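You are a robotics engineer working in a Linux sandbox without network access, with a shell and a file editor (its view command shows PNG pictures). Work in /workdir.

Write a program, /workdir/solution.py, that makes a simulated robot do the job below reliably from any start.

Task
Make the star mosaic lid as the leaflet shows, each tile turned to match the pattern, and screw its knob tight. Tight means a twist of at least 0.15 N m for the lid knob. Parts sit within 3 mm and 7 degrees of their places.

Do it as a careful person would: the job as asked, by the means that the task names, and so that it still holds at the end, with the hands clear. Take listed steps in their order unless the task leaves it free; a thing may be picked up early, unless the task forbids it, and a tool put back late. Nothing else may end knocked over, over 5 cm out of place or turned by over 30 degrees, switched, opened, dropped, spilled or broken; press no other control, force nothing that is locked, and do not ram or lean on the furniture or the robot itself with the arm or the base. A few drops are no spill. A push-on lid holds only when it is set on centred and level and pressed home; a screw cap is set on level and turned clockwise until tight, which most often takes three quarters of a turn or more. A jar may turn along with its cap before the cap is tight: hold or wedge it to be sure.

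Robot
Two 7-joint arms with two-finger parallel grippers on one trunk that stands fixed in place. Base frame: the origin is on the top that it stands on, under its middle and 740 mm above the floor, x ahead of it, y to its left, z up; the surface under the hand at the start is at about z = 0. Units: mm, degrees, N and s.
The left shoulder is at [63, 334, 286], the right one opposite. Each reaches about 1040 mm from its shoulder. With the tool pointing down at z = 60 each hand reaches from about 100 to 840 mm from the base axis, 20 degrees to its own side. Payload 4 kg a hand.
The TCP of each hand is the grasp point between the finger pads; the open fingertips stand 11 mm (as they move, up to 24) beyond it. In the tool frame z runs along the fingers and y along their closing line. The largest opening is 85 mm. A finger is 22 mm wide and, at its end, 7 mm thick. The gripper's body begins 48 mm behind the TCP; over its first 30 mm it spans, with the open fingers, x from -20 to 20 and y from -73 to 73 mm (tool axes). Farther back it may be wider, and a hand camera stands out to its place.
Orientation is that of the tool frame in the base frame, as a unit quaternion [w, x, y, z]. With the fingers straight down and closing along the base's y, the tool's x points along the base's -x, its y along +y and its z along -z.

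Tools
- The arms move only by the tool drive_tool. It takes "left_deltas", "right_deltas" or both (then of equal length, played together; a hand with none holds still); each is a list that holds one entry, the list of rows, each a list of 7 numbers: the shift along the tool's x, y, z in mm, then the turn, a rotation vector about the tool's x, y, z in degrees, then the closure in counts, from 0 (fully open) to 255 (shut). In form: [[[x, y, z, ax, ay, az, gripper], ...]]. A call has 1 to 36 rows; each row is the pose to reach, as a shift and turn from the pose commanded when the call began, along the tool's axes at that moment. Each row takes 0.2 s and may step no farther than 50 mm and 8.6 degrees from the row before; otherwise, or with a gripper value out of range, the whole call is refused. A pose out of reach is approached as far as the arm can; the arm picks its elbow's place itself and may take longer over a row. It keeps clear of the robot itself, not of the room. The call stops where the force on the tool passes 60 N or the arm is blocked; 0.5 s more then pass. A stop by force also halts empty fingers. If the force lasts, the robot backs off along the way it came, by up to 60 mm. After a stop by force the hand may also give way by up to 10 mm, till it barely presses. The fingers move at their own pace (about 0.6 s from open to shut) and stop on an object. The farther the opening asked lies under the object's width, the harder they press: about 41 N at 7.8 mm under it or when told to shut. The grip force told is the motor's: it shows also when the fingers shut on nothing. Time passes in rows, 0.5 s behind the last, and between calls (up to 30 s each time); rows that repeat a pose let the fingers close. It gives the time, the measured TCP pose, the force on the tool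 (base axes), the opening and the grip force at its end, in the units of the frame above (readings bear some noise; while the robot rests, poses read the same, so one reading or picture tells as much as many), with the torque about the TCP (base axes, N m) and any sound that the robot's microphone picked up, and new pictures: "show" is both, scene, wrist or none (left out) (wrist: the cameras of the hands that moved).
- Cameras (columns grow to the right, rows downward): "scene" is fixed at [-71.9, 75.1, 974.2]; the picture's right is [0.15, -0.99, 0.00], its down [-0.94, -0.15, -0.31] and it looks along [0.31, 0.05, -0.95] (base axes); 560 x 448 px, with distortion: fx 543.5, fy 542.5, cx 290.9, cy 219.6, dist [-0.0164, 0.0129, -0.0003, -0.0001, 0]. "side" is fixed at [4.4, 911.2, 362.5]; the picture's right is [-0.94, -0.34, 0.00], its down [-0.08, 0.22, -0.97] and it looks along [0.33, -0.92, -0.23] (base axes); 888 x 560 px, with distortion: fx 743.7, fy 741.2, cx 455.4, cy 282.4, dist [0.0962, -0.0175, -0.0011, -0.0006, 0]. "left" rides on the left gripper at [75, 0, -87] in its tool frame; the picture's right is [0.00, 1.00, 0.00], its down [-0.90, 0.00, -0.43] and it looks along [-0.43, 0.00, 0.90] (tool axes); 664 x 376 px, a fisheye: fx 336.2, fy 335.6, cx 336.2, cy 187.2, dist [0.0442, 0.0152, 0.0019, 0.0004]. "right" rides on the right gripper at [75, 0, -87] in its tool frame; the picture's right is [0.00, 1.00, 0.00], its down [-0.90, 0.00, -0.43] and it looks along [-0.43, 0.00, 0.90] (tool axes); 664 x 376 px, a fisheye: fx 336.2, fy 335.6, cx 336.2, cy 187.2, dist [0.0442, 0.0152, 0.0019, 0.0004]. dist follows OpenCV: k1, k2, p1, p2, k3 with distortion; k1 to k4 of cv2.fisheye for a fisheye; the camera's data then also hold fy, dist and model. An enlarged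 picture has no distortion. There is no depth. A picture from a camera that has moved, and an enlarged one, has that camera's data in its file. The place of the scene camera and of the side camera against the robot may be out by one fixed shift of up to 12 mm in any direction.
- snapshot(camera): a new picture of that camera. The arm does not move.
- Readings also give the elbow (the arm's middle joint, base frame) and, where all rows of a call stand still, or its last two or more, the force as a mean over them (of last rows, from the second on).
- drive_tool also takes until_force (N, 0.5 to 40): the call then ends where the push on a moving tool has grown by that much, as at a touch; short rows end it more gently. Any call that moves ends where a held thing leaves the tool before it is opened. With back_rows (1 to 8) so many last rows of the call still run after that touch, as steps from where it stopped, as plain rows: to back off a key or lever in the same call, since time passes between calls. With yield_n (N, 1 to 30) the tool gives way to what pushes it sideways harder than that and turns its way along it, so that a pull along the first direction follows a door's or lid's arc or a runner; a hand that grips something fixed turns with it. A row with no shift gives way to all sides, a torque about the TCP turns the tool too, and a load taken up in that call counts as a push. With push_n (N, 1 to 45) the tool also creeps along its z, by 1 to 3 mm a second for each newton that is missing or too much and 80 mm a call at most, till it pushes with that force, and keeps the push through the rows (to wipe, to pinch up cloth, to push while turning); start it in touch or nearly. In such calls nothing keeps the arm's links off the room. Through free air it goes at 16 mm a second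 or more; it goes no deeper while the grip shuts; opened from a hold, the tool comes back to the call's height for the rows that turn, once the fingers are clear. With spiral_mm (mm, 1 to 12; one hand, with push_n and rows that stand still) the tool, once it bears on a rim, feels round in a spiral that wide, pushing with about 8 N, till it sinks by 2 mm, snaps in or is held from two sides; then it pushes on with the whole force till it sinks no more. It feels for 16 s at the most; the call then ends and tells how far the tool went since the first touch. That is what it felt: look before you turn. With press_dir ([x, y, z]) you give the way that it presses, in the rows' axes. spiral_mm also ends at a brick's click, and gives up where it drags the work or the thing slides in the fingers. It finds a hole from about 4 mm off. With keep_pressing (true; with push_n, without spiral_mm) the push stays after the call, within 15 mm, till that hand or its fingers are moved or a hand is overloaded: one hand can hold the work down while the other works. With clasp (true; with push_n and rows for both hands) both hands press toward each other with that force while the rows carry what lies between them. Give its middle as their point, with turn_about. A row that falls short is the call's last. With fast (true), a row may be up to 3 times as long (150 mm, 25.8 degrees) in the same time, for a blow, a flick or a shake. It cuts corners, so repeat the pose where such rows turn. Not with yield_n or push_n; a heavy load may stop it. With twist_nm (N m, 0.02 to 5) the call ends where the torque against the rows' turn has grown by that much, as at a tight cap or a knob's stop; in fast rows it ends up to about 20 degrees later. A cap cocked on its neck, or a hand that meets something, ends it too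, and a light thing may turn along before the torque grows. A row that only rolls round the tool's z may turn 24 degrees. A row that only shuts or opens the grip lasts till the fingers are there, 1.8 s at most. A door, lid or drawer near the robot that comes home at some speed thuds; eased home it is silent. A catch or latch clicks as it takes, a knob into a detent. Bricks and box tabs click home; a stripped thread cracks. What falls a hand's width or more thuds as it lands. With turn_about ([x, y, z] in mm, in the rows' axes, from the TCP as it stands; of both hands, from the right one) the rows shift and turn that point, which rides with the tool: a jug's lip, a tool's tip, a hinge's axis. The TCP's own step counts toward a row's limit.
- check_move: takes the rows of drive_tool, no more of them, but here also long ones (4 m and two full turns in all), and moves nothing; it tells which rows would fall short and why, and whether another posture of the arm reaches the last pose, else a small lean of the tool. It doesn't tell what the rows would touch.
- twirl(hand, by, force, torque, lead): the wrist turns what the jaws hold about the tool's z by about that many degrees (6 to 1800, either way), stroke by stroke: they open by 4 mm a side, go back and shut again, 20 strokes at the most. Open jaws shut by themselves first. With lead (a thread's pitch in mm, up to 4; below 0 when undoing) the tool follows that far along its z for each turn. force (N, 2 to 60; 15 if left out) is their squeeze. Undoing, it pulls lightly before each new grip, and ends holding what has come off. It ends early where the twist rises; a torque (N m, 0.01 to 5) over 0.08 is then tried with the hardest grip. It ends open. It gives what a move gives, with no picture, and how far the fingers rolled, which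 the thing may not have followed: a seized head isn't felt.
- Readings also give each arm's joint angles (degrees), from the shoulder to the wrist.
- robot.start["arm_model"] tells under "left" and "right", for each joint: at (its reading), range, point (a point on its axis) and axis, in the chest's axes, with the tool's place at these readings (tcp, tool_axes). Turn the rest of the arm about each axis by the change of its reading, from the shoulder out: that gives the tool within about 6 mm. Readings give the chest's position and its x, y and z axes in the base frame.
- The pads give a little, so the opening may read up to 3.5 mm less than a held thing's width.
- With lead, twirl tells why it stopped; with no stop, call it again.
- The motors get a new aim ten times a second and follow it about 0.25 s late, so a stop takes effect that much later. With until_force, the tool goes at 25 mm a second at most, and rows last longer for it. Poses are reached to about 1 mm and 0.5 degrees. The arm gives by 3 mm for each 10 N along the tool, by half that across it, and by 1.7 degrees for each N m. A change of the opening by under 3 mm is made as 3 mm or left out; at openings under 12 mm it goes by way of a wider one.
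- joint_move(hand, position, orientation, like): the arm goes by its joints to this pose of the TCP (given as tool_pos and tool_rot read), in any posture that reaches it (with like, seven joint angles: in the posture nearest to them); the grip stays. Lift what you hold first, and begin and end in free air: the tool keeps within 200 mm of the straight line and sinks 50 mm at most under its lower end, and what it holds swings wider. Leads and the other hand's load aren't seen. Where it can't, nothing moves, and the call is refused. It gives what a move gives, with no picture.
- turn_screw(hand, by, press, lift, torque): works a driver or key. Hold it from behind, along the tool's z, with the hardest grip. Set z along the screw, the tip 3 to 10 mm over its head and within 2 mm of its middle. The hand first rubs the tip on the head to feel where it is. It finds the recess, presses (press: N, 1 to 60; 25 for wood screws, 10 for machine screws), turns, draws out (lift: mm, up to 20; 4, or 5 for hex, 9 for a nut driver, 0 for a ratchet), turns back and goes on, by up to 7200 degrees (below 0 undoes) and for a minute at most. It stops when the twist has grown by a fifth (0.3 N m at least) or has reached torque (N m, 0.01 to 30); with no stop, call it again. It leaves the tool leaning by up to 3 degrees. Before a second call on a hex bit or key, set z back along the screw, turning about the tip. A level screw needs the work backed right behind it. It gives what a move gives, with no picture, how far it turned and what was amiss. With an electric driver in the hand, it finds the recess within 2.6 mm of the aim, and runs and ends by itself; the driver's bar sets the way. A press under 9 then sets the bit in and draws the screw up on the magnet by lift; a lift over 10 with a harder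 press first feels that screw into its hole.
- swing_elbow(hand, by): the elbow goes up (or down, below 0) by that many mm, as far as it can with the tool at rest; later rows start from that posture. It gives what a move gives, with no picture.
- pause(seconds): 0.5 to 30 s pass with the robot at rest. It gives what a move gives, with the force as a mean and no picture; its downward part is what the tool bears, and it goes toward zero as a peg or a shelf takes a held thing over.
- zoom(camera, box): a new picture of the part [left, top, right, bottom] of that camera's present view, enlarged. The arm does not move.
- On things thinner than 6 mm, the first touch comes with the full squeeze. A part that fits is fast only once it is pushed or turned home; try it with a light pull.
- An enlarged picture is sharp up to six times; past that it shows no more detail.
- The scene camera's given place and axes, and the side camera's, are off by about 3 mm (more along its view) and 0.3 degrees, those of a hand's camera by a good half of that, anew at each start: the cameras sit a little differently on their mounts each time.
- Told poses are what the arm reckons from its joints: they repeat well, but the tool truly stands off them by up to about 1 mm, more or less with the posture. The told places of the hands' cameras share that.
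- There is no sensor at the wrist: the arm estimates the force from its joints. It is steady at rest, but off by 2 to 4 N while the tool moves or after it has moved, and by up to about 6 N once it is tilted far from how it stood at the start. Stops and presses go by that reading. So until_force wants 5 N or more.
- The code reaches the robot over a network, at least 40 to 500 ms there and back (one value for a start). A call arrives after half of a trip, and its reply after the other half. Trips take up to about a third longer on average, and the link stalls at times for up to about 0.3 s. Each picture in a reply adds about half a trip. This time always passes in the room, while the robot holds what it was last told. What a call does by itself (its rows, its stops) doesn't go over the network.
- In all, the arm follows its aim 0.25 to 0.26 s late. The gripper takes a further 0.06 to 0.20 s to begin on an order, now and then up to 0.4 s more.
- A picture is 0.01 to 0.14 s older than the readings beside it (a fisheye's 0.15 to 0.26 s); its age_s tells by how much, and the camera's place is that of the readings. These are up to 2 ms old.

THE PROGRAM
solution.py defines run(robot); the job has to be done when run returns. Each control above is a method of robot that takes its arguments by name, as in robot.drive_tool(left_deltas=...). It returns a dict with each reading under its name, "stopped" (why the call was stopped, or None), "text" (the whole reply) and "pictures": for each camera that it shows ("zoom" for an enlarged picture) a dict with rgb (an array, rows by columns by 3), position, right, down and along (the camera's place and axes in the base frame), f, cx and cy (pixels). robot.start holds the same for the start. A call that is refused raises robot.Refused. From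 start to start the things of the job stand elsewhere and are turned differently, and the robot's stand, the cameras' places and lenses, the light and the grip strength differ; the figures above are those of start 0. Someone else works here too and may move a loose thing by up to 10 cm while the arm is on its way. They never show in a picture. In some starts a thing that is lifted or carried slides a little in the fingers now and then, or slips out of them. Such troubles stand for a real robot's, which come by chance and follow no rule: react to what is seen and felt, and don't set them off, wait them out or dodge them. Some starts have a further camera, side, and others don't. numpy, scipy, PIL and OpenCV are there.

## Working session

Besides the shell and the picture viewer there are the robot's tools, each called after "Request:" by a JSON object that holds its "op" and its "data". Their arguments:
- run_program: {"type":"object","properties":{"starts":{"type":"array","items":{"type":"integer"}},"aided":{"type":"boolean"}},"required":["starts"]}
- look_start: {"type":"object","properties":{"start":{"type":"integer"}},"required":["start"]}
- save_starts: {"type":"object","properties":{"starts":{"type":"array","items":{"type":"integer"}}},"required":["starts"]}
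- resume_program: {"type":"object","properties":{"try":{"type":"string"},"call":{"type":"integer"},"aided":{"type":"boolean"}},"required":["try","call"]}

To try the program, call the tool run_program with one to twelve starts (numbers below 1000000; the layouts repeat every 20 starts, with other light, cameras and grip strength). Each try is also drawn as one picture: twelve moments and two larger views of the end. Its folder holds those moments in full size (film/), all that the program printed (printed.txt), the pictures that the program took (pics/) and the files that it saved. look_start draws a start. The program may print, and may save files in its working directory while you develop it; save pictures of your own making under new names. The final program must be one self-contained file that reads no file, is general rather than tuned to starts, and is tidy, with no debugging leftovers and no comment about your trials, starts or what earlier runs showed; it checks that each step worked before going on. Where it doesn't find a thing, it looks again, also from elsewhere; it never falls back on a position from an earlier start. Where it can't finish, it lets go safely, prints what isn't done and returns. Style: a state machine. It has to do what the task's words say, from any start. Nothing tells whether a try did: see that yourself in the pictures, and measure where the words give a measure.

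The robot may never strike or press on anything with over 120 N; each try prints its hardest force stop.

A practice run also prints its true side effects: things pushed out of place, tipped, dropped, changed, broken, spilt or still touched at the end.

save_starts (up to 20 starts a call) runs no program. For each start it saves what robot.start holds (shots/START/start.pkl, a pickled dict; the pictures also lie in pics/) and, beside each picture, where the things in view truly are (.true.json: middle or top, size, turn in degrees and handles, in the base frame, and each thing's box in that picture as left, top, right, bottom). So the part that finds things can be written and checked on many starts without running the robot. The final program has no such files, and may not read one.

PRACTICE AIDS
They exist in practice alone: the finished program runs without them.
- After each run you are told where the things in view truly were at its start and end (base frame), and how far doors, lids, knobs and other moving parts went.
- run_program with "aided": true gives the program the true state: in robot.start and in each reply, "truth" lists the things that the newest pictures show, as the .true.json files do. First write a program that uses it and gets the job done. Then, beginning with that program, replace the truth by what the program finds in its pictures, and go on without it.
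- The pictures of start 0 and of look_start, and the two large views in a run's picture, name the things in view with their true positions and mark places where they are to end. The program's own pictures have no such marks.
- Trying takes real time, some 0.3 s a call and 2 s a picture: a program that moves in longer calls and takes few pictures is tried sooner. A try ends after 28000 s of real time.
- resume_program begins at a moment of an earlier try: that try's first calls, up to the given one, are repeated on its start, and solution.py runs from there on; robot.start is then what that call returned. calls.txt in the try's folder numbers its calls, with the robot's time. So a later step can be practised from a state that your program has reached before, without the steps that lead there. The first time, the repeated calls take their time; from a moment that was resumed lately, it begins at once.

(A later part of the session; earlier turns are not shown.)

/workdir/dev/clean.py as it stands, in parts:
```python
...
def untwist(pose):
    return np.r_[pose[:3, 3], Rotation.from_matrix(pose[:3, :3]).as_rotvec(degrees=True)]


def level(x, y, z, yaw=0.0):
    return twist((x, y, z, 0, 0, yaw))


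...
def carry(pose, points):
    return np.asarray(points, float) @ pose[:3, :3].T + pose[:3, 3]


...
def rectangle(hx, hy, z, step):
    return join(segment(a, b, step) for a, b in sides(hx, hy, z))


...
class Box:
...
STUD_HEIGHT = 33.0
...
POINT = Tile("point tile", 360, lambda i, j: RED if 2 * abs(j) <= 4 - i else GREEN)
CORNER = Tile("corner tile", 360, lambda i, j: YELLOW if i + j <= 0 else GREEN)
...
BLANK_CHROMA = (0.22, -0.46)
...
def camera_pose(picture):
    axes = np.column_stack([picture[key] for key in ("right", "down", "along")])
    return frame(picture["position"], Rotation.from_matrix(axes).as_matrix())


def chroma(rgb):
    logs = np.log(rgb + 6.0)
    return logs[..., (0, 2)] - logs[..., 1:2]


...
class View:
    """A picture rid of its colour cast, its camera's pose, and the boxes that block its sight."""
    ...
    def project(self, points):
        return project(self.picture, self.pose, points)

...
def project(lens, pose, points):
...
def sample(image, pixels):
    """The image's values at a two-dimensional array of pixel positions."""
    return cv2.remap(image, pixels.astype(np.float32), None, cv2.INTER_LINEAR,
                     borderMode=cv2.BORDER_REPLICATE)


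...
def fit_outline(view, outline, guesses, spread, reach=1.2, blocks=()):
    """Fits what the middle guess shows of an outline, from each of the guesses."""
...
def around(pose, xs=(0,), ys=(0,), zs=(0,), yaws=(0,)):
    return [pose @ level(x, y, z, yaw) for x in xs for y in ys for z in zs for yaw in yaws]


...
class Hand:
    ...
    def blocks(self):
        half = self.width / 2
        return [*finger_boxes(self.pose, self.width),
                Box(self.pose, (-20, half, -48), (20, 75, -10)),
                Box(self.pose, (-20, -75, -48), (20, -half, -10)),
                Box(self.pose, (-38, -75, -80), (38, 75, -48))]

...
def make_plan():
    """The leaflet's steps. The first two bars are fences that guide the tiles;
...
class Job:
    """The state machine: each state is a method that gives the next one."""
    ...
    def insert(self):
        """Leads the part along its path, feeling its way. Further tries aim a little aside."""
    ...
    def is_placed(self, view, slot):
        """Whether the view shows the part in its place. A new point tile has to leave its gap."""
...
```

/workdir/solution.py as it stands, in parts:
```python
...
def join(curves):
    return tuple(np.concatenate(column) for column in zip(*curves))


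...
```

Request:
{"op": "run_program", "data": {"starts": [2008,2009,2010,2011,2012,2013,2014,2015,2016,2017,2018,2019]}}

```text
start 2008: the program ran to its end; ended at 1374 s after 635 calls; force stops 0; side effects: none; picture: runs/060_start2008/film.png
truly, at the start (base frame, mm): frame bar middle [217.0, 230.0, 44.0], turned -90.0 degrees; frame bar middle [275.0, 230.0, 44.0], turned -90.0 degrees; frame bar middle [333.0, 230.0, 44.0], turned -90.0 degrees; frame bar middle [391.0, 230.0, 44.0], turned -90.0 degrees; centre tile middle [282.0, -168.0, 34.0], turned -90.0 degrees; point tile middle [212.0, -100.0, 34.0], turned 0.0 degrees; point tile middle [212.0, -236.0, 34.0], turned -90.0 degrees; point tile middle [282.0, -236.0, 34.0], turned -180.0 degrees; point tile middle [352.0, -168.0, 34.0], turned -90.0 degrees; corner tile middle [212.0, -168.0, 34.0], turned 90.0 degrees; corner tile middle [282.0, -100.0, 34.0], turned 0.0 degrees; corner tile middle [352.0, -100.0, 34.0], turned -90.0 degrees; corner tile middle [352.0, -236.0, 34.0], turned 0.0 degrees; wooden collar middle [407.0, 60.0, 32.0], turned -90.0 degrees; lid knob middle [407.0, -10.0, 36.0], turned -90.0 degrees; mosaic lid leaflet middle [591.0, 14.0, 133.0], turned -92.0 degrees
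truly, at the end (base frame, mm): frame bar middle [220.0, 17.0, 47.0], turned -90.0 degrees; frame bar middle [280.0, -27.0, 47.0], turned 1.0 degrees; frame bar middle [265.0, 78.0, 47.0], turned -180.0 degrees; frame bar middle [325.0, 33.0, 47.0], turned -89.0 degrees; centre tile middle [272.0, 25.0, 46.0], turned -90.0 degrees; point tile middle [242.0, 25.0, 46.0], turned 90.0 degrees; point tile middle [303.0, 25.0, 46.0], turned -89.0 degrees; point tile middle [272.0, 56.0, 46.0], turned 1.0 degrees; point tile middle [273.0, -5.0, 46.0], turned -180.0 degrees; corner tile middle [243.0, -5.0, 46.0], turned -180.0 degrees; corner tile middle [302.0, 56.0, 46.0], turned 0.0 degrees; corner tile middle [303.0, -5.0, 46.0], turned -89.0 degrees; corner tile middle [242.0, 55.0, 46.0], turned 91.0 degrees; wooden collar middle [272.0, 26.0, 58.0], turned -90.0 degrees; lid knob middle [272.0, 25.0, 72.0], turned -106.0 degrees; white tray middle [177.0, -785.0, 15.0], turned -90.0 degrees

start 2009: the program ran to its end; ended at 1141 s after 533 calls; force stops 0; side effects: none; picture: runs/060_start2009/film.png
truly, at the start (base frame, mm): frame bar middle [217.0, 180.0, 44.0], turned -90.0 degrees; frame bar middle [275.0, 180.0, 44.0], turned -90.0 degrees; frame bar middle [333.0, 180.0, 44.0], turned -90.0 degrees; frame bar middle [391.0, 180.0, 44.0], turned -90.0 degrees; centre tile middle [282.0, -218.0, 34.0], turned -90.0 degrees; point tile middle [212.0, -150.0, 34.0], turned 0.0 degrees; point tile middle [212.0, -286.0, 34.0], turned -90.0 degrees; point tile middle [282.0, -286.0, 34.0], turned -180.0 degrees; point tile middle [352.0, -218.0, 34.0], turned -90.0 degrees; corner tile middle [212.0, -218.0, 34.0], turned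 90.0 degrees; corner tile middle [282.0, -150.0, 34.0], turned 0.0 degrees; corner tile middle [352.0, -150.0, 34.0], turned -90.0 degrees; corner tile middle [352.0, -286.0, 34.0], turned 0.0 degrees; wooden collar middle [407.0, 10.0, 32.0], turned -90.0 degrees; lid knob middle [407.0, -60.0, 36.0], turned -90.0 degrees; mosaic lid leaflet middle [585.0, -39.0, 133.0], turned -91.0 degrees
truly, at the end (base frame, mm): frame bar middle [219.0, -33.0, 47.0], turned -89.0 degrees; frame bar middle [265.0, 27.0, 47.0], turned -179.0 degrees; frame bar middle [280.0, -78.0, 47.0], turned -179.0 degrees; frame bar middle [325.0, -17.0, 47.0], turned -89.0 degrees; centre tile middle [272.0, -25.0, 46.0], turned -90.0 degrees; point tile middle [272.0, 5.0, 46.0], turned 1.0 degrees; point tile middle [273.0, -55.0, 46.0], turned -179.0 degrees; point tile middle [241.0, -25.0, 46.0], turned 91.0 degrees; point tile middle [302.0, -24.0, 46.0], turned -89.0 degrees; corner tile middle [243.0, -55.0, 46.0], turned -179.0 degrees; corner tile middle [242.0, 5.0, 46.0], turned 91.0 degrees; corner tile middle [302.0, 6.0, 46.0], turned 1.0 degrees; corner tile middle [303.0, -54.0, 46.0], turned -89.0 degrees; wooden collar middle [272.0, -25.0, 58.0], turned -91.0 degrees; lid knob middle [272.0, -25.0, 72.0], turned -107.0 degrees

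start 2010: the program ran to its end; ended at 1167 s after 525 calls; force stops 0; side effects: none; picture: runs/060_start2010/film.png
truly, at the start (base frame, mm): frame bar middle [217.0, 280.0, 44.0], turned -90.0 degrees; frame bar middle [275.0, 280.0, 44.0], turned -90.0 degrees; frame bar middle [333.0, 280.0, 44.0], turned -90.0 degrees; frame bar middle [391.0, 280.0, 44.0], turned -90.0 degrees; centre tile middle [282.0, -118.0, 34.0], turned -90.0 degrees; point tile middle [212.0, -50.0, 34.0], turned 0.0 degrees; point tile middle [212.0, -186.0, 34.0], turned -90.0 degrees; point tile middle [282.0, -186.0, 34.0], turned -180.0 degrees; point tile middle [352.0, -118.0, 34.0], turned -90.0 degrees; corner tile middle [212.0, -118.0, 34.0], turned 90.0 degrees; corner tile middle [282.0, -50.0, 34.0], turned 0.0 degrees; corner tile middle [352.0, -50.0, 34.0], turned -90.0 degrees; corner tile middle [352.0, -186.0, 34.0], turned 0.0 degrees; wooden collar middle [407.0, 110.0, 32.0], turned -90.0 degrees; lid knob middle [407.0, 40.0, 36.0], turned -90.0 degrees; mosaic lid leaflet middle [600.0, 132.0, 133.0], turned -90.0 degrees
truly, at the end (base frame, mm): frame bar middle [220.0, 67.0, 47.0], turned -89.0 degrees; frame bar middle [265.0, 128.0, 47.0], turned -179.0 degrees; frame bar middle [280.0, 22.0, 47.0], turned 1.0 degrees; frame bar middle [325.0, 83.0, 47.0], turned -89.0 degrees; centre tile middle [272.0, 75.0, 46.0], turned -90.0 degrees; point tile middle [273.0, 44.0, 46.0], turned -179.0 degrees; point tile middle [242.0, 74.0, 46.0], turned 91.0 degrees; point tile middle [272.0, 106.0, 46.0], turned 1.0 degrees; point tile middle [302.0, 75.0, 46.0], turned -89.0 degrees; corner tile middle [242.0, 105.0, 46.0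], turned 91.0 degrees; corner tile middle [302.0, 105.0, 46.0], turned 1.0 degrees; corner tile middle [303.0, 45.0, 46.0], turned -89.0 degrees; corner tile middle [243.0, 44.0, 46.0], turned -179.0 degrees; wooden collar middle [272.0, 75.0, 58.0], turned -90.0 degrees; lid knob middle [272.0, 75.0, 72.0], turned -103.0 degrees; white tray middle [177.0, -735.0, 15.0], turned -90.0 degrees

start 2011: the program ran to its end; ended at 1177 s after 538 calls; force stops 0; side effects: none; picture: runs/060_start2011/film.png
truly, at the start (base frame, mm): frame bar middle [217.0, 230.0, 44.0], turned -90.0 degrees; frame bar middle [275.0, 230.0, 44.0], turned -90.0 degrees; frame bar middle [333.0, 230.0, 44.0], turned -90.0 degrees; frame bar middle [391.0, 230.0, 44.0], turned -90.0 degrees; centre tile middle [282.0, -168.0, 34.0], turned -90.0 degrees; point tile middle [212.0, -100.0, 34.0], turned 0.0 degrees; point tile middle [212.0, -236.0, 34.0], turned -90.0 degrees; point tile middle [282.0, -236.0, 34.0], turned -180.0 degrees; point tile middle [352.0, -168.0, 34.0], turned -90.0 degrees; corner tile middle [212.0, -168.0, 34.0], turned 90.0 degrees; corner tile middle [282.0, -100.0, 34.0], turned 0.0 degrees; corner tile middle [352.0, -100.0, 34.0], turned -90.0 degrees; corner tile middle [352.0, -236.0, 34.0], turned 0.0 degrees; wooden collar middle [407.0, 60.0, 32.0], turned -90.0 degrees; lid knob middle [407.0, -10.0, 36.0], turned -90.0 degrees; mosaic lid leaflet middle [592.0, 49.0, 133.0], turned -93.0 degrees
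truly, at the end (base frame, mm): frame bar middle [220.0, 17.0, 47.0], turned -89.0 degrees; frame bar middle [280.0, -27.0, 47.0], turned 1.0 degrees; frame bar middle [264.0, 78.0, 47.0], turned 1.0 degrees; frame bar middle [325.0, 33.0, 47.0], turned -89.0 degrees; centre tile middle [272.0, 25.0, 46.0], turned -90.0 degrees; point tile middle [242.0, 25.0, 46.0], turned 91.0 degrees; point tile middle [271.0, 55.0, 46.0], turned 1.0 degrees; point tile middle [272.0, -5.0, 46.0], turned -180.0 degrees; point tile middle [303.0, 26.0, 46.0], turned -90.0 degrees; corner tile middle [241.0, 55.0, 46.0], turned 91.0 degrees; corner tile middle [303.0, -5.0, 46.0], turned -89.0 degrees; corner tile middle [302.0, 56.0, 46.0], turned 1.0 degrees; corner tile middle [242.0, -5.0, 46.0], turned -179.0 degrees; wooden collar middle [272.0, 25.0, 58.0], turned -91.0 degrees; lid knob middle [272.0, 25.0, 72.0], turned -107.0 degrees; white tray middle [177.0, -785.0, 15.0], turned -90.0 degrees

start 2012: the program ran to its end; ended at 1329 s after 644 calls; force stops 0; side effects: none; picture: runs/060_start2012/film.png
truly, at the start (base frame, mm): frame bar middle [267.0, 280.0, 44.0], turned -90.0 degrees; frame bar middle [325.0, 280.0, 44.0], turned -90.0 degrees; frame bar middle [383.0, 280.0, 44.0], turned -90.0 degrees; frame bar middle [441.0, 280.0, 44.0], turned -90.0 degrees; centre tile middle [332.0, -118.0, 34.0], turned -90.0 degrees; point tile middle [262.0, -50.0, 34.0], turned 0.0 degrees; point tile middle [262.0, -186.0, 34.0], turned -90.0 degrees; point tile middle [332.0, -186.0, 34.0], turned 180.0 degrees; point tile middle [402.0, -118.0, 34.0], turned -90.0 degrees; corner tile middle [262.0, -118.0, 34.0], turned 90.0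 degrees; corner tile middle [332.0, -50.0, 34.0], turned 0.0 degrees; corner tile middle [402.0, -50.0, 34.0], turned -90.0 degrees; corner tile middle [402.0, -186.0, 34.0], turned 0.0 degrees; wooden collar middle [457.0, 110.0, 32.0], turned -90.0 degrees; lid knob middle [457.0, 40.0, 36.0], turned -90.0 degrees; mosaic lid leaflet middle [644.0, 81.0, 133.0], turned -91.0 degrees
truly, at the end (base frame, mm): frame bar middle [270.0, 67.0, 47.0], turned -89.0 degrees; frame bar middle [315.0, 128.0, 47.0], turned 1.0 degrees; frame bar middle [330.0, 22.0, 47.0], turned 1.0 degrees; frame bar middle [375.0, 83.0, 47.0], turned -89.0 degrees; centre tile middle [322.0, 75.0, 46.0], turned -90.0 degrees; point tile middle [323.0, 45.0, 46.0], turned -179.0 degrees; point tile middle [292.0, 75.0, 46.0], turned 91.0 degrees; point tile middle [322.0, 106.0, 46.0], turned 1.0 degrees; point tile middle [352.0, 75.0, 46.0], turned -89.0 degrees; corner tile middle [293.0, 44.0, 46.0], turned -178.0 degrees; corner tile middle [352.0, 106.0, 46.0], turned 1.0 degrees; corner tile middle [292.0, 105.0, 46.0], turned 91.0 degrees; corner tile middle [353.0, 45.0, 46.0], turned -89.0 degrees; wooden collar middle [322.0, 75.0, 58.0], turned -90.0 degrees; lid knob middle [322.0, 75.0, 72.0], turned -111.0 degrees; white tray middle [227.0, -735.0, 15.0], turned -90.0 degrees

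start 2013: the program ran to its end; ended at 1323 s after 559 calls; force stops 0; side effects: none; picture: runs/060_start2013/film.png
truly, at the start (base frame, mm): frame bar middle [217.0, 230.0, 44.0], turned -90.0 degrees; frame bar middle [275.0, 230.0, 44.0], turned -90.0 degrees; frame bar middle [333.0, 230.0, 44.0], turned -90.0 degrees; frame bar middle [391.0, 230.0, 44.0], turned -90.0 degrees; centre tile middle [282.0, -168.0, 34.0], turned -90.0 degrees; point tile middle [212.0, -100.0, 34.0], turned 0.0 degrees; point tile middle [212.0, -236.0, 34.0], turned -90.0 degrees; point tile middle [282.0, -236.0, 34.0], turned -180.0 degrees; point tile middle [352.0, -168.0, 34.0], turned -90.0 degrees; corner tile middle [212.0, -168.0, 34.0], turned 90.0 degrees; corner tile middle [282.0, -100.0, 34.0], turned 0.0 degrees; corner tile middle [352.0, -100.0, 34.0], turned -90.0 degrees; corner tile middle [352.0, -236.0, 34.0], turned 0.0 degrees; wooden collar middle [407.0, 60.0, 32.0], turned -90.0 degrees; lid knob middle [407.0, -10.0, 36.0], turned -90.0 degrees; mosaic lid leaflet middle [584.0, 93.0, 133.0], turned -91.0 degrees
truly, at the end (base frame, mm): frame bar middle [219.0, 17.0, 47.0], turned -89.0 degrees; frame bar middle [280.0, -27.0, 47.0], turned 1.0 degrees; frame bar middle [265.0, 78.0, 47.0], turned 1.0 degrees; frame bar middle [325.0, 33.0, 47.0], turned -89.0 degrees; centre tile middle [272.0, 26.0, 46.0], turned -91.0 degrees; point tile middle [273.0, -5.0, 46.0], turned -180.0 degrees; point tile middle [303.0, 26.0, 46.0], turned -89.0 degrees; point tile middle [241.0, 25.0, 46.0], turned 91.0 degrees; point tile middle [272.0, 56.0, 46.0], turned 1.0 degrees; corner tile middle [243.0, -5.0, 46.0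], turned -179.0 degrees; corner tile middle [303.0, 56.0, 46.0], turned 1.0 degrees; corner tile middle [303.0, -4.0, 46.0], turned -89.0 degrees; corner tile middle [242.0, 56.0, 46.0], turned 91.0 degrees; wooden collar middle [272.0, 26.0, 58.0], turned -91.0 degrees; lid knob middle [272.0, 25.0, 72.0], turned -124.0 degrees; white tray middle [177.0, -785.0, 15.0], turned -90.0 degrees

start 2014: the program ran to its end; ended at 1212 s after 601 calls; force stops 0; side effects: none; picture: runs/060_start2014/film.png
truly, at the start (base frame, mm): frame bar middle [217.0, 230.0, 44.0], turned -90.0 degrees; frame bar middle [275.0, 230.0, 44.0], turned -90.0 degrees; frame bar middle [333.0, 230.0, 44.0], turned -90.0 degrees; frame bar middle [391.0, 230.0, 44.0], turned -90.0 degrees; centre tile middle [282.0, -168.0, 34.0], turned -90.0 degrees; point tile middle [212.0, -100.0, 34.0], turned 0.0 degrees; point tile middle [212.0, -236.0, 34.0], turned -90.0 degrees; point tile middle [282.0, -236.0, 34.0], turned -180.0 degrees; point tile middle [352.0, -168.0, 34.0], turned -90.0 degrees; corner tile middle [212.0, -168.0, 34.0], turned 90.0 degrees; corner tile middle [282.0, -100.0, 34.0], turned 0.0 degrees; corner tile middle [352.0, -100.0, 34.0], turned -90.0 degrees; corner tile middle [352.0, -236.0, 34.0], turned 0.0 degrees; wooden collar middle [407.0, 60.0, 32.0], turned -90.0 degrees; lid knob middle [407.0, -10.0, 36.0], turned -90.0 degrees; mosaic lid leaflet middle [587.0, 49.0, 133.0], turned -92.0 degrees
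truly, at the end (base frame, mm): frame bar middle [220.0, 18.0, 47.0], turned -89.0 degrees; frame bar middle [325.0, 33.0, 47.0], turned -89.0 degrees; frame bar middle [280.0, -27.0, 47.0], turned 1.0 degrees; frame bar middle [265.0, 78.0, 47.0], turned 1.0 degrees; centre tile middle [272.0, 26.0, 46.0], turned -90.0 degrees; point tile middle [272.0, 56.0, 46.0], turned 1.0 degrees; point tile middle [242.0, 25.0, 46.0], turned 91.0 degrees; point tile middle [273.0, -5.0, 46.0], turned -180.0 degrees; point tile middle [303.0, 26.0, 46.0], turned -89.0 degrees; corner tile middle [303.0, -4.0, 46.0], turned -89.0 degrees; corner tile middle [302.0, 56.0, 46.0], turned 1.0 degrees; corner tile middle [242.0, 56.0, 46.0], turned 91.0 degrees; corner tile middle [243.0, -5.0, 46.0], turned -179.0 degrees; wooden collar middle [273.0, 26.0, 58.0], turned -91.0 degrees; lid knob middle [272.0, 25.0, 72.0], turned -104.0 degrees; white tray middle [177.0, -785.0, 15.0], turned -90.0 degrees

start 2015: the program ran to its end; ended at 1285 s after 582 calls; force stops 0; side effects: none; picture: runs/060_start2015/film.png
truly, at the start (base frame, mm): frame bar middle [217.0, 280.0, 44.0], turned -90.0 degrees; frame bar middle [275.0, 280.0, 44.0], turned -90.0 degrees; frame bar middle [333.0, 280.0, 44.0], turned -90.0 degrees; frame bar middle [391.0, 280.0, 44.0], turned -90.0 degrees; centre tile middle [282.0, -118.0, 34.0], turned -90.0 degrees; point tile middle [212.0, -50.0, 34.0], turned 0.0 degrees; point tile middle [212.0, -186.0, 34.0], turned -90.0 degrees; point tile middle [282.0, -186.0, 34.0], turned -180.0 degrees; point tile middle [352.0, -118.0, 34.0], turned -90.0 degrees; corner tile middle [212.0, -118.0, 34.0], turned 90.0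 degrees; corner tile middle [282.0, -50.0, 34.0], turned 0.0 degrees; corner tile middle [352.0, -50.0, 34.0], turned -90.0 degrees; corner tile middle [352.0, -186.0, 34.0], turned 0.0 degrees; wooden collar middle [407.0, 110.0, 32.0], turned -90.0 degrees; lid knob middle [407.0, 40.0, 36.0], turned -90.0 degrees; mosaic lid leaflet middle [597.0, 117.0, 133.0], turned -90.0 degrees
truly, at the end (base frame, mm): frame bar middle [220.0, 68.0, 47.0], turned -90.0 degrees; frame bar middle [325.0, 82.0, 47.0], turned -90.0 degrees; frame bar middle [265.0, 128.0, 47.0], turned 180.0 degrees; frame bar middle [279.0, 22.0, 47.0], turned 180.0 degrees; centre tile middle [272.0, 74.0, 46.0], turned -90.0 degrees; point tile middle [272.0, 105.0, 46.0], turned 0.0 degrees; point tile middle [242.0, 75.0, 46.0], turned 90.0 degrees; point tile middle [272.0, 44.0, 46.0], turned 180.0 degrees; point tile middle [303.0, 75.0, 46.0], turned -90.0 degrees; corner tile middle [242.0, 45.0, 46.0], turned 180.0 degrees; corner tile middle [302.0, 105.0, 46.0], turned 0.0 degrees; corner tile middle [242.0, 105.0, 46.0], turned 90.0 degrees; corner tile middle [302.0, 44.0, 46.0], turned -91.0 degrees; wooden collar middle [272.0, 74.0, 58.0], turned -92.0 degrees; lid knob middle [272.0, 75.0, 72.0], turned -104.0 degrees; white tray middle [177.0, -735.0, 15.0], turned -90.0 degrees

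start 2016: the program ran to its end; ended at 1214 s after 584 calls; force stops 0; side effects: none; picture: runs/060_start2016/film.png
truly, at the start (base frame, mm): frame bar middle [267.0, 180.0, 44.0], turned -90.0 degrees; frame bar middle [325.0, 180.0, 44.0], turned -90.0 degrees; frame bar middle [383.0, 180.0, 44.0], turned -90.0 degrees; frame bar middle [441.0, 180.0, 44.0], turned -90.0 degrees; centre tile middle [332.0, -218.0, 34.0], turned -90.0 degrees; point tile middle [262.0, -150.0, 34.0], turned 0.0 degrees; point tile middle [262.0, -286.0, 34.0], turned -90.0 degrees; point tile middle [332.0, -286.0, 34.0], turned 180.0 degrees; point tile middle [402.0, -218.0, 34.0], turned -90.0 degrees; corner tile middle [262.0, -218.0, 34.0], turned 90.0 degrees; corner tile middle [332.0, -150.0, 34.0], turned 0.0 degrees; corner tile middle [402.0, -150.0, 34.0], turned -90.0 degrees; corner tile middle [402.0, -286.0, 34.0], turned 0.0 degrees; wooden collar middle [457.0, 10.0, 32.0], turned -90.0 degrees; lid knob middle [457.0, -60.0, 36.0], turned -90.0 degrees; mosaic lid leaflet middle [630.0, -44.0, 133.0], turned -90.0 degrees
truly, at the end (base frame, mm): frame bar middle [269.0, -32.0, 47.0], turned -90.0 degrees; frame bar middle [328.0, -77.0, 47.0], turned 0.0 degrees; frame bar middle [314.0, 28.0, 47.0], turned -180.0 degrees; frame bar middle [374.0, -18.0, 47.0], turned -90.0 degrees; centre tile middle [321.0, -25.0, 46.0], turned -90.0 degrees; point tile middle [321.0, -55.0, 46.0], turned -180.0 degrees; point tile middle [291.0, -25.0, 46.0], turned 90.0 degrees; point tile middle [321.0, 6.0, 46.0], turned 0.0 degrees; point tile middle [351.0, -25.0, 46.0], turned -90.0 degrees; corner tile middle [351.0, -55.0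, 46.0], turned -91.0 degrees; corner tile middle [351.0, 5.0, 46.0], turned 0.0 degrees; corner tile middle [291.0, 5.0, 46.0], turned 90.0 degrees; corner tile middle [291.0, -55.0, 46.0], turned -180.0 degrees; wooden collar middle [322.0, -26.0, 58.0], turned -91.0 degrees; lid knob middle [322.0, -25.0, 72.0], turned -104.0 degrees

start 2017: the program ran to its end; ended at 1165 s after 547 calls; force stops 0; side effects: none; picture: runs/060_start2017/film.png
truly, at the start (base frame, mm): frame bar middle [217.0, 230.0, 44.0], turned -90.0 degrees; frame bar middle [275.0, 230.0, 44.0], turned -90.0 degrees; frame bar middle [333.0, 230.0, 44.0], turned -90.0 degrees; frame bar middle [391.0, 230.0, 44.0], turned -90.0 degrees; centre tile middle [282.0, -168.0, 34.0], turned -90.0 degrees; point tile middle [212.0, -100.0, 34.0], turned 0.0 degrees; point tile middle [212.0, -236.0, 34.0], turned -90.0 degrees; point tile middle [282.0, -236.0, 34.0], turned -180.0 degrees; point tile middle [352.0, -168.0, 34.0], turned -90.0 degrees; corner tile middle [212.0, -168.0, 34.0], turned 90.0 degrees; corner tile middle [282.0, -100.0, 34.0], turned 0.0 degrees; corner tile middle [352.0, -100.0, 34.0], turned -90.0 degrees; corner tile middle [352.0, -236.0, 34.0], turned 0.0 degrees; wooden collar middle [407.0, 60.0, 32.0], turned -90.0 degrees; lid knob middle [407.0, -10.0, 36.0], turned -90.0 degrees; mosaic lid leaflet middle [587.0, 25.0, 133.0], turned -90.0 degrees
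truly, at the end (base frame, mm): frame bar middle [220.0, 18.0, 47.0], turned 90.0 degrees; frame bar middle [279.0, -27.0, 47.0], turned 0.0 degrees; frame bar middle [325.0, 33.0, 47.0], turned -90.0 degrees; frame bar middle [265.0, 78.0, 47.0], turned -180.0 degrees; centre tile middle [272.0, 25.0, 46.0], turned -90.0 degrees; point tile middle [272.0, -5.0, 46.0], turned -180.0 degrees; point tile middle [242.0, 26.0, 46.0], turned 90.0 degrees; point tile middle [272.0, 56.0, 46.0], turned 0.0 degrees; point tile middle [303.0, 26.0, 46.0], turned -90.0 degrees; corner tile middle [242.0, -5.0, 46.0], turned -180.0 degrees; corner tile middle [302.0, 56.0, 46.0], turned 0.0 degrees; corner tile middle [303.0, -4.0, 46.0], turned -90.0 degrees; corner tile middle [242.0, 56.0, 46.0], turned 90.0 degrees; wooden collar middle [272.0, 26.0, 58.0], turned -89.0 degrees; lid knob middle [272.0, 25.0, 72.0], turned -105.0 degrees; white tray middle [177.0, -785.0, 15.0], turned -90.0 degrees

start 2018: the program ran to its end; ended at 1625 s after 692 calls; force stops 0; side effects: none; picture: runs/060_start2018/film.png
truly, at the start (base frame, mm): frame bar middle [267.0, 180.0, 44.0], turned -90.0 degrees; frame bar middle [325.0, 180.0, 44.0], turned -90.0 degrees; frame bar middle [383.0, 180.0, 44.0], turned -90.0 degrees; frame bar middle [441.0, 180.0, 44.0], turned -90.0 degrees; centre tile middle [332.0, -218.0, 34.0], turned -90.0 degrees; point tile middle [262.0, -150.0, 34.0], turned 0.0 degrees; point tile middle [262.0, -286.0, 34.0], turned -90.0 degrees; point tile middle [332.0, -286.0, 34.0], turned -180.0 degrees; point tile middle [402.0, -218.0, 34.0], turned -90.0 degrees; corner tile middle [262.0, -218.0, 34.0], turned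 90.0 degrees; corner tile middle [332.0, -150.0, 34.0], turned 0.0 degrees; corner tile middle [402.0, -150.0, 34.0], turned -90.0 degrees; corner tile middle [402.0, -286.0, 34.0], turned 0.0 degrees; wooden collar middle [457.0, 10.0, 32.0], turned -90.0 degrees; lid knob middle [457.0, -60.0, 36.0], turned -90.0 degrees; lid blank middle [322.0, -25.0, 50.0], turned -90.0 degrees
truly, at the end (base frame, mm): frame bar middle [269.0, -32.0, 47.0], turned -90.0 degrees; frame bar middle [314.0, 28.0, 47.0], turned 0.0 degrees; frame bar middle [329.0, -77.0, 47.0], turned 0.0 degrees; frame bar middle [374.0, -18.0, 47.0], turned -90.0 degrees; centre tile middle [322.0, -25.0, 46.0], turned -90.0 degrees; point tile middle [321.0, -55.0, 46.0], turned -180.0 degrees; point tile middle [291.0, -24.0, 46.0], turned 90.0 degrees; point tile middle [352.0, -25.0, 46.0], turned -90.0 degrees; point tile middle [321.0, 6.0, 46.0], turned 0.0 degrees; corner tile middle [291.0, -54.0, 46.0], turned -180.0 degrees; corner tile middle [351.0, 5.0, 46.0], turned 0.0 degrees; corner tile middle [291.0, 6.0, 46.0], turned 90.0 degrees; corner tile middle [351.0, -55.0, 46.0], turned -90.0 degrees; wooden collar middle [322.0, -25.0, 58.0], turned -91.0 degrees; lid knob middle [322.0, -25.0, 72.0], turned -99.0 degrees

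start 2019: the program ran to its end; ended at 1146 s after 565 calls; force stops 0; side effects: none; picture: runs/060_start2019/film.png
truly, at the start (base frame, mm): frame bar middle [217.0, 230.0, 44.0], turned -90.0 degrees; frame bar middle [275.0, 230.0, 44.0], turned -90.0 degrees; frame bar middle [333.0, 230.0, 44.0], turned -90.0 degrees; frame bar middle [391.0, 230.0, 44.0], turned -90.0 degrees; centre tile middle [282.0, -168.0, 34.0], turned -90.0 degrees; point tile middle [212.0, -100.0, 34.0], turned 0.0 degrees; point tile middle [212.0, -236.0, 34.0], turned -90.0 degrees; point tile middle [282.0, -236.0, 34.0], turned -180.0 degrees; point tile middle [352.0, -168.0, 34.0], turned -90.0 degrees; corner tile middle [212.0, -168.0, 34.0], turned 90.0 degrees; corner tile middle [282.0, -100.0, 34.0], turned 0.0 degrees; corner tile middle [352.0, -100.0, 34.0], turned -90.0 degrees; corner tile middle [352.0, -236.0, 34.0], turned 0.0 degrees; wooden collar middle [407.0, 60.0, 32.0], turned -90.0 degrees; lid knob middle [407.0, -10.0, 36.0], turned -90.0 degrees; mosaic lid leaflet middle [594.0, 39.0, 133.0], turned -92.0 degrees
truly, at the end (base frame, mm): frame bar middle [219.0, 17.0, 47.0], turned -89.0 degrees; frame bar middle [279.0, -28.0, 47.0], turned -179.0 degrees; frame bar middle [264.0, 78.0, 47.0], turned -179.0 degrees; frame bar middle [324.0, 33.0, 47.0], turned -89.0 degrees; centre tile middle [271.0, 25.0, 46.0], turned -90.0 degrees; point tile middle [241.0, 24.0, 46.0], turned 91.0 degrees; point tile middle [271.0, 55.0, 46.0], turned 1.0 degrees; point tile middle [271.0, -6.0, 46.0], turned -179.0 degrees; point tile middle [302.0, 25.0, 46.0], turned -89.0 degrees; corner tile middle [241.0, 55.0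, 46.0], turned 91.0 degrees; corner tile middle [302.0, -5.0, 46.0], turned -89.0 degrees; corner tile middle [301.0, 55.0, 46.0], turned 1.0 degrees; corner tile middle [241.0, -6.0, 46.0], turned -179.0 degrees; wooden collar middle [272.0, 25.0, 58.0], turned -90.0 degrees; lid knob middle [272.0, 25.0, 72.0], turned -106.0 degrees; white tray middle [177.0, -785.0, 15.0], turned -90.0 degrees
```

```bash
cd /workdir; md5sum solution.py runs/060_start2018/solution.py; python3 - <<'EOF'
import re,glob,os
for d in sorted(glob.glob('runs/060_start*')):
    L=open(d+'/calls.txt').read().split('\n')
    snaps=[i+1 for i,l in enumerate(L) if 'snapshot' in l]
    groups=[]
    for i in snaps:
        if groups and i-groups[-1][-1]<=7: groups[-1].append(i)
        else: groups.append([i])
    tw=[i for i,l in enumerate(L) if 'twirl' in l]
    print(d[5:],len(L),' '.join(f"{g[0]}x{len(g)}" for g in groups[2:]),'| twirls',len(tw),'calls after',len(L)-tw[-1],'|',open(d+'/printed.txt').read().strip()[:100])
EOF
ls runs/060_start2018/pics | grep png | tr '\n' ' ' | cut -c1-2500
```

```text
a4c34f2e64e6e8a4a8228f2cffa47843  solution.py
a4c34f2e64e6e8a4a8228f2cffa47843  runs/060_start2018/solution.py
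060_start2008 636 158x6 402x8 | twirls 3 calls after 76 | 
060_start2009 534  | twirls 3 calls after 78 | 
060_start2010 526  | twirls 3 calls after 61 | 
060_start2011 539  | twirls 3 calls after 56 | 
060_start2012 645 169x6 387x8 452x4 | twirls 3 calls after 61 | 
060_start2013 560 252x6 | twirls 3 calls after 61 | 
060_start2014 602 182x6 | twirls 3 calls after 133 | 
060_start2015 583  | twirls 3 calls after 120 | 
060_start2016 585  | twirls 3 calls after 123 | 
060_start2017 548  | twirls 3 calls after 80 | 
060_start2018 693 338x4 381x4 424x4 | twirls 3 calls after 118 | 
060_start2019 566 195x6 | twirls 3 calls after 73 | 
000_left.png 000_right.png 000_scene.png 000_side.png 007_scene.png 011_right.png 016_zoom.png 023_zoom.png 030_zoom.png 047_zoom.png 054_zoom.png 061_zoom.png 073_left.png 077_left.png 082_right.png 085_right.png 089_right.png 092_right.png 100_zoom.png 108_zoom.png 122_zoom.png 129_zoom.png 138_zoom.png 150_zoom.png 158_zoom.png 168_zoom.png 187_zoom.png 194_zoom.png 201_zoom.png 211_zoom.png 218_zoom.png 226_zoom.png 236_zoom.png 242_zoom.png 253_zoom.png 265_zoom.png 273_zoom.png 281_zoom.png 292_zoom.png 300_zoom.png 309_zoom.png 322_zoom.png 328_zoom.png 336_zoom.png 346_zoom.png 353_zoom.png 363_zoom.png 372_zoom.png 378_zoom.png 383_zoom.png 388_right.png 393_right.png 399_right.png 404_right.png 418_zoom.png 423_zoom.png 429_zoom.png 434_right.png 439_right.png 444_right.png 449_right.png 463_zoom.png 468_zoom.png 474_zoom.png 479_right.png 484_right.png 489_right.png 494_right.png 502_zoom.png 510_zoom.png 523_zoom.png 529_zoom.png 538_zoom.png 552_zoom.png 558_zoom.png 567_zoom.png 582_zoom.png 588_zoom.png 597_zoom.png 608_zoom.png 615_zoom.png 622_zoom.png 754_zoom.png 
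```

View /workdir/runs/060_start2018/film.png

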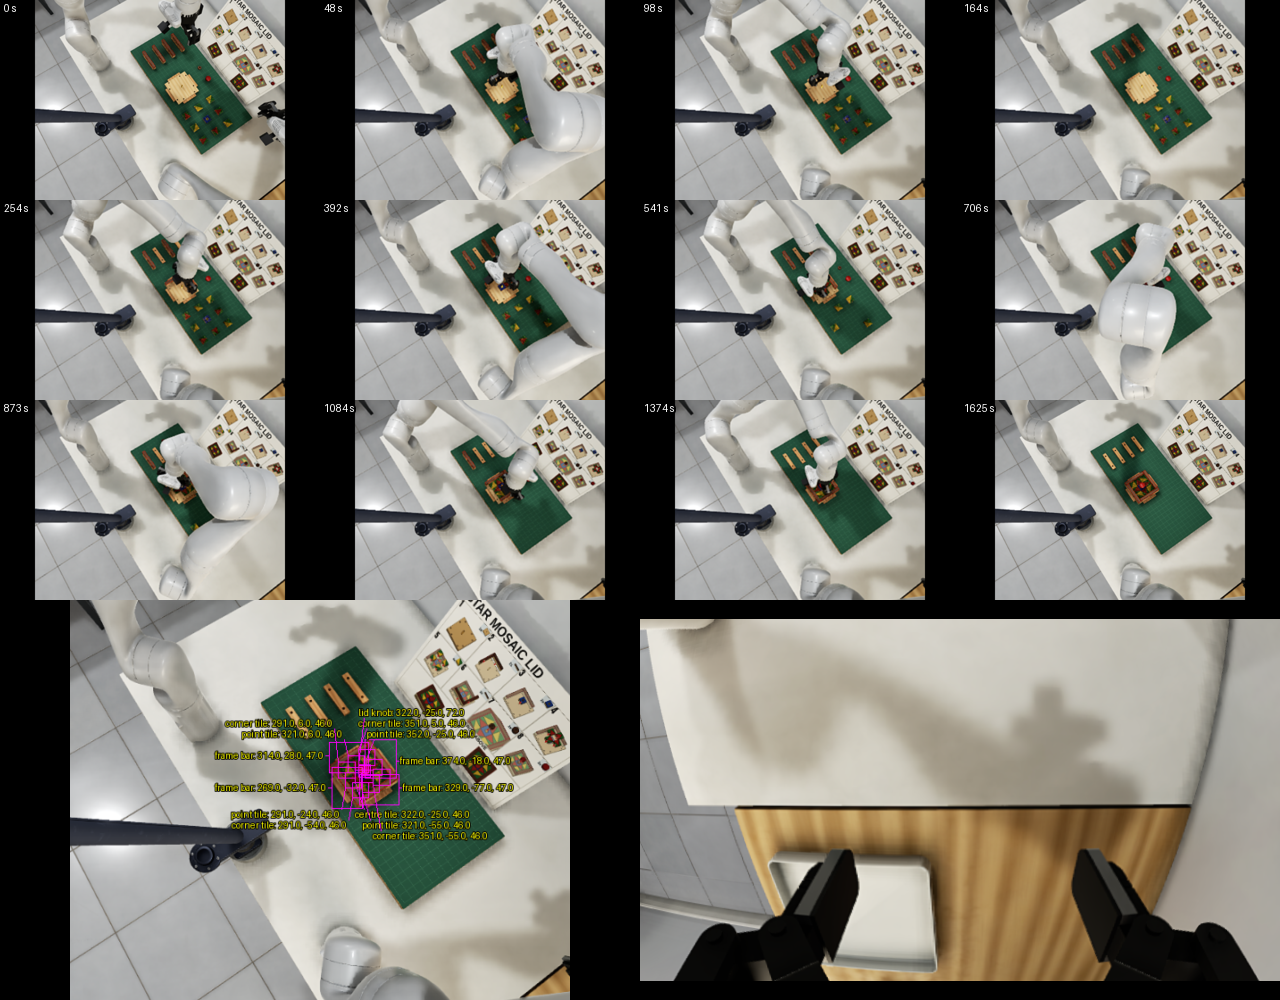

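```bash
cd /workdir && for s in 2008 2012; do ls runs/060_start$s/pics | grep png | tr '\n' ' ' | sed 's/.png//g; s/_zoom/z/g; s/_right/R/g; s/_left/L/g'; echo; done; python3 - <<'EOF'
import cv2,numpy as np,glob
ims=[]
for n in '363 372 378 383 418 423 429 463 468 474 502 754'.split():
    im=cv2.imread(glob.glob(f'runs/060_start2018/pics/{n}_*.png')[0]); im=cv2.resize(im,(400,400),interpolation=cv2.INTER_AREA)
    cv2.putText(im,n,(5,20),0,.7,(255,255,255),2); ims.append(im)
cv2.imwrite('pics/m2018.png',np.vstack([np.hstack(ims[i:i+4]) for i in (0,4,8)]))
EOF
```

```text
000L 000R 000_scene 000_side 006_scene 010R 015z 022z 029z 045z 052z 059z 072L 075L 080R 084R 087R 091R 098z 106z 117z 124z 132z 143z 151z 161z 175z 181z 193R 196R 199R 202R 207L 210L 216z 225z 240z 246z 256z 266z 273z 282z 294z 300z 308z 320z 327z 336z 344z 351z 358z 374z 380z 388z 403z 411z 420z 432z 439z 453L 458L 463L 469L 474L 479L 484L 489L 509z 524z 538z 544z 556z 568z 574z 581z 596z 602z 610z 692z 
000L 000R 000_scene 000_side 006_scene 010R 015z 021z 027z 043z 049z 055z 068L 071L 076R 080R 083R 087R 094z 102z 116z 123z 132z 147z 155z 165z 180z 186z 200R 203R 206R 209R 214L 217L 224z 233z 246z 253z 264z 275z 281z 292z 305z 311z 320z 333z 340z 347z 356z 363z 372z 386z 392z 401z 413z 420z 432R 437R 443R 448R 453R 458R 464R 469R 485z 490z 495z 501R 506R 511R 516R 529z 536z 543z 558z 565z 575z 585z 592z 599z 610z 616z 625z 697z 
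```

View /workdir/pics/m2018.png

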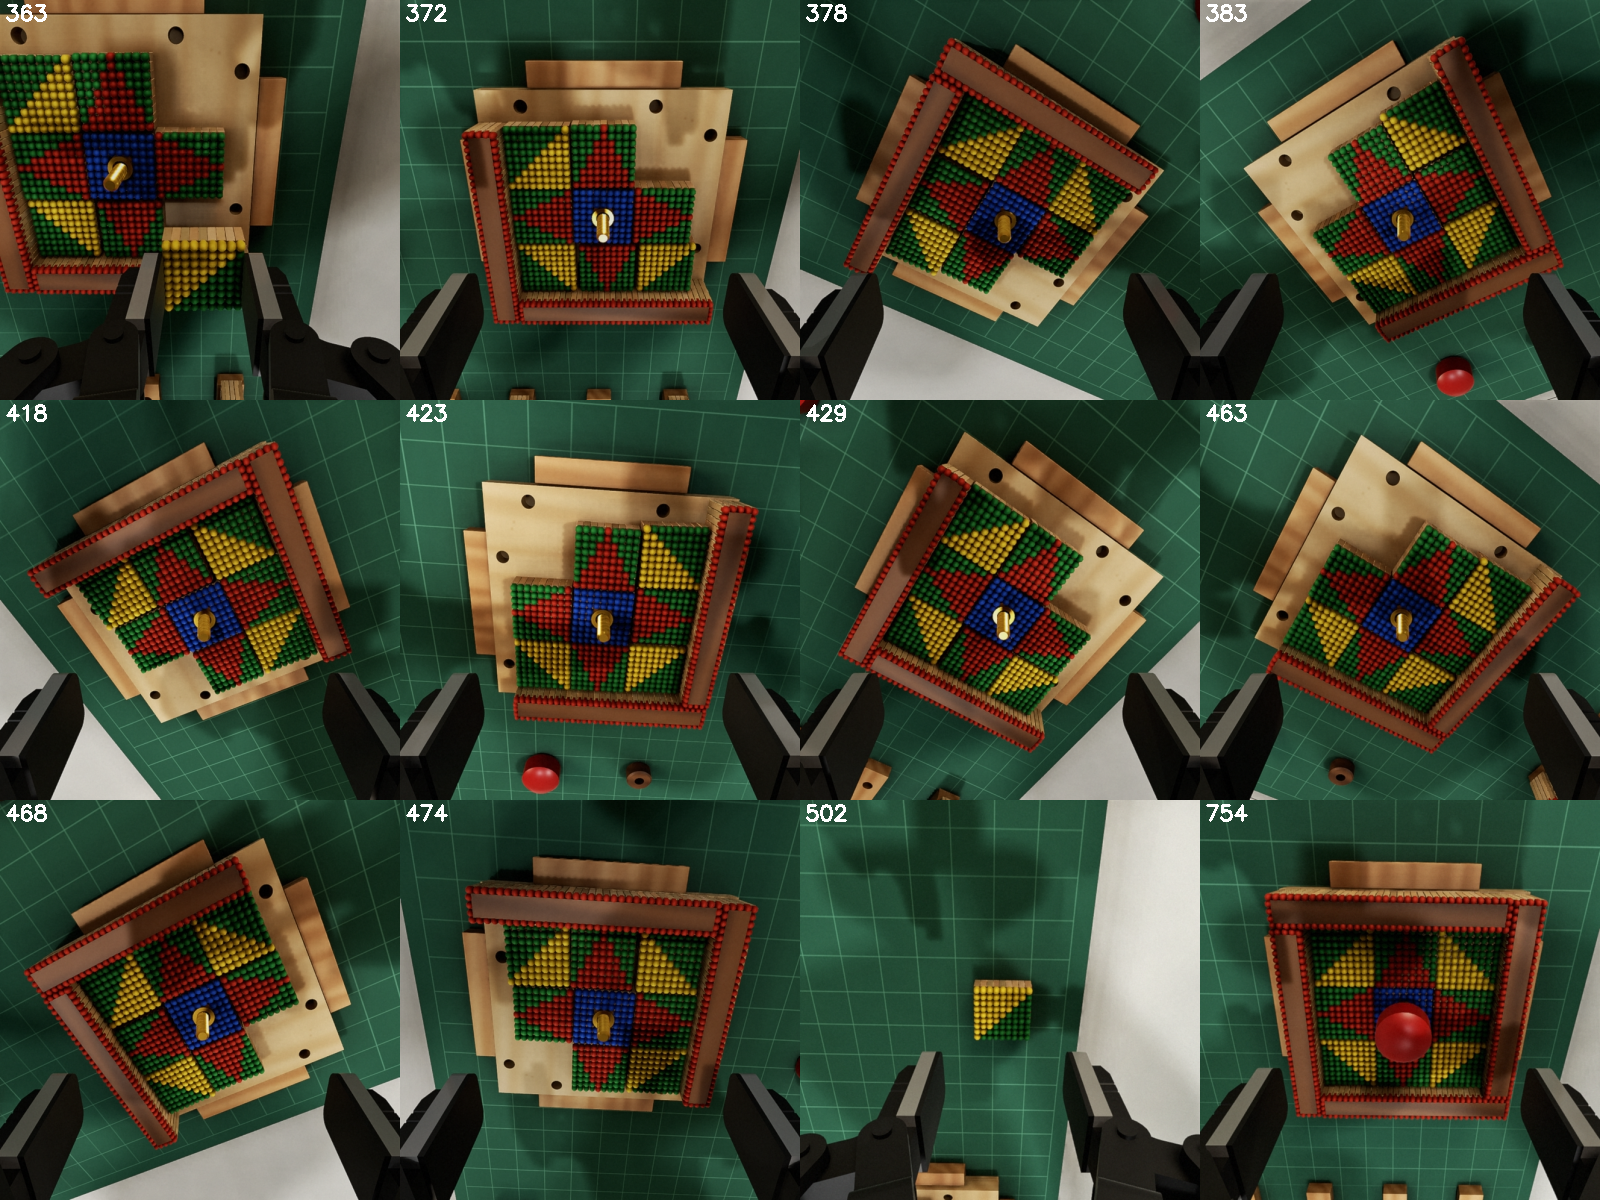

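```bash
cd /workdir && cat > dev/chk2018.py <<'EOF'
import sys, json, glob, types
sys.path.insert(0, 'dev')
from clean import *
import clean as m
np.set_printoptions(precision=2, suppress=True, linewidth=200)
run = 'runs/060_start2018'
def load(n):
    f = glob.glob(f'{run}/pics/{n}_*.json')[0]
    p = json.load(open(f)); p['rgb'] = cv2.imread(f[:-4] + 'png')[:, :, ::-1].copy(); return p
p = load('016'); v = View(p, camera_pose(p))
lid0 = level(322, -25, 39)
seen, e = max(fit_outline(v, blank_outline, around(lid0, (-3, 0, 3), (-3, 0, 3), (-3, 0, 3)), (5, 5, 3, 1, 1, 3), reach=3), key=lambda f: f[1])
wood = sample(v.rgb, v.project(carry(seen, rectangle(35, 35, 0, 2)[0]))[None]); cast = v.cast + np.median(chroma(wood[0]), 0) - BLANK_CHROMA
print('cast', cast, v.cast, e)
j = Job.__new__(Job); plan = make_plan(); j.done, j.todo = plan[:9], plan[9:]; j.tries = Counter(); j.hand = types.SimpleNamespace(lid=None)
fp = m.fit_part
def spy(*a, **k):
    global last
    last = fp(*a, **k); return last
m.fit_part = spy
for n in '372 378 383 418 423 429 463 468 474'.split():
    p = load(n); v = View(p, camera_pose(p), cast)
    j.hand.lid, e = max(fit_outline(v, j.lid_outline, around(lid0, (-2, 0, 2), (-2, 0, 2), (-2, 0, 2)), (3, 3, 3, .5, .5, 2), reach=2), key=lambda f: f[1])
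    v.blocks.append(Box(j.hand.lid, (-2.5, -2.5, 0), (2.5, 2.5, STUD_HEIGHT)))
    print(n, 'lid', untwist(j.hand.lid), round(e, 2))
    for s in [j.slot] + [q for q in j.done if q.kind in (POINT, CORNER)]:
        last = None; ok = j.is_placed(v, s)
        if not ok or s is j.slot:
            print('   ', ok, s.name, 'trace', (s.lies - s.pose)[:2, 3], '' if last is None else f'fit {untwist(inv(j.hand.lid) @ last[0])[:3] - s.pose[:3, 3]} {untwist(inv(j.hand.lid @ s.pose) @ last[0])[3:]} e={last[1]:.2f} c={last[2]:.2f}')
EOF
python3 dev/chk2018.py
```

```text
cast [-0.05  0.08] [ 0.05 -0.05] 0.9844560412434386
372 lid [321.75 -24.06  40.89   0.14   0.02  -0.03] 0.8
    False near left corner tile trace [-3.  0.] 
378 lid [321.83 -25.83  40.58   0.13   0.11   0.07] 0.85
    False near left corner tile trace [-3.  0.] 
383 lid [323.09 -25.13  40.83   0.04  -0.09   0.06] 0.8
    False near left corner tile trace [-3.  0.] 
418 lid [322.4  -25.89  41.08  -0.01  -0.01  -0.1 ] 0.83
    False near left corner tile trace [-2. -1.] fit [-3.16 -0.33 -0.78] [-0.08  0.26  1.88] e=0.95 c=0.90
423 lid [322.91 -24.33  40.77  -0.06  -0.02  -0.02] 0.79
    False near left corner tile trace [-2.  0.] fit [-2.53  0.05 -0.97] [0.26 0.16 1.65] e=0.76 c=0.99
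429 lid [321.49 -24.63  40.65   0.31  -0.06  -0.22] 0.8
    False near left corner tile trace [-2. -1.] fit [-3.32  0.51 -1.01] [0.16 0.16 1.79] e=0.90 c=0.98
463 lid [322.61 -23.93  40.81  -0.03  -0.03  -0.06] 0.79
    True near left corner tile trace [-2.  0.] fit [-1.87 -0.   -1.29] [-0.62  1.16  1.31] e=0.78 c=0.99
468 lid [321.4  -25.17  40.54   0.08   0.19  -0.11] 0.78
    False near left corner tile trace [-2. -1.] fit [-2.98  0.14 -0.99] [-0.17  0.15  1.59] e=0.96 c=0.99
474 lid [322.98 -25.63  40.91  -0.11  -0.04  -0.15] 0.74
    False near left corner tile trace [-2.  0.] fit [-2.63 -0.62 -0.84] [0.32 0.25 1.78] e=0.99 c=0.99
```

```bash
cd /workdir && python3 - <<'EOF'
import cv2,numpy as np,glob
ims=[]
for s,ns in ((2008,'175 181 193 439 453 474 509 692'),(2012,'186 200 420 432 453 485 501 697')):
    for n in ns.split():
        im=cv2.imread(glob.glob(f'runs/060_start{s}/pics/{n}_*.png')[0]); h,w=im.shape[:2]
        if w>h*1.3: im=im[:,(w-h)//2:(w+h)//2]
        im=cv2.resize(im,(380,380),interpolation=cv2.INTER_AREA)
        cv2.putText(im,f'{s} {n}',(5,20),0,.7,(255,255,255),2); ims.append(im)
cv2.imwrite('pics/m2008.png',np.vstack([np.hstack(ims[i:i+4]) for i in (0,4,8,12)]))
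EOF
```

```text
(no output)
```

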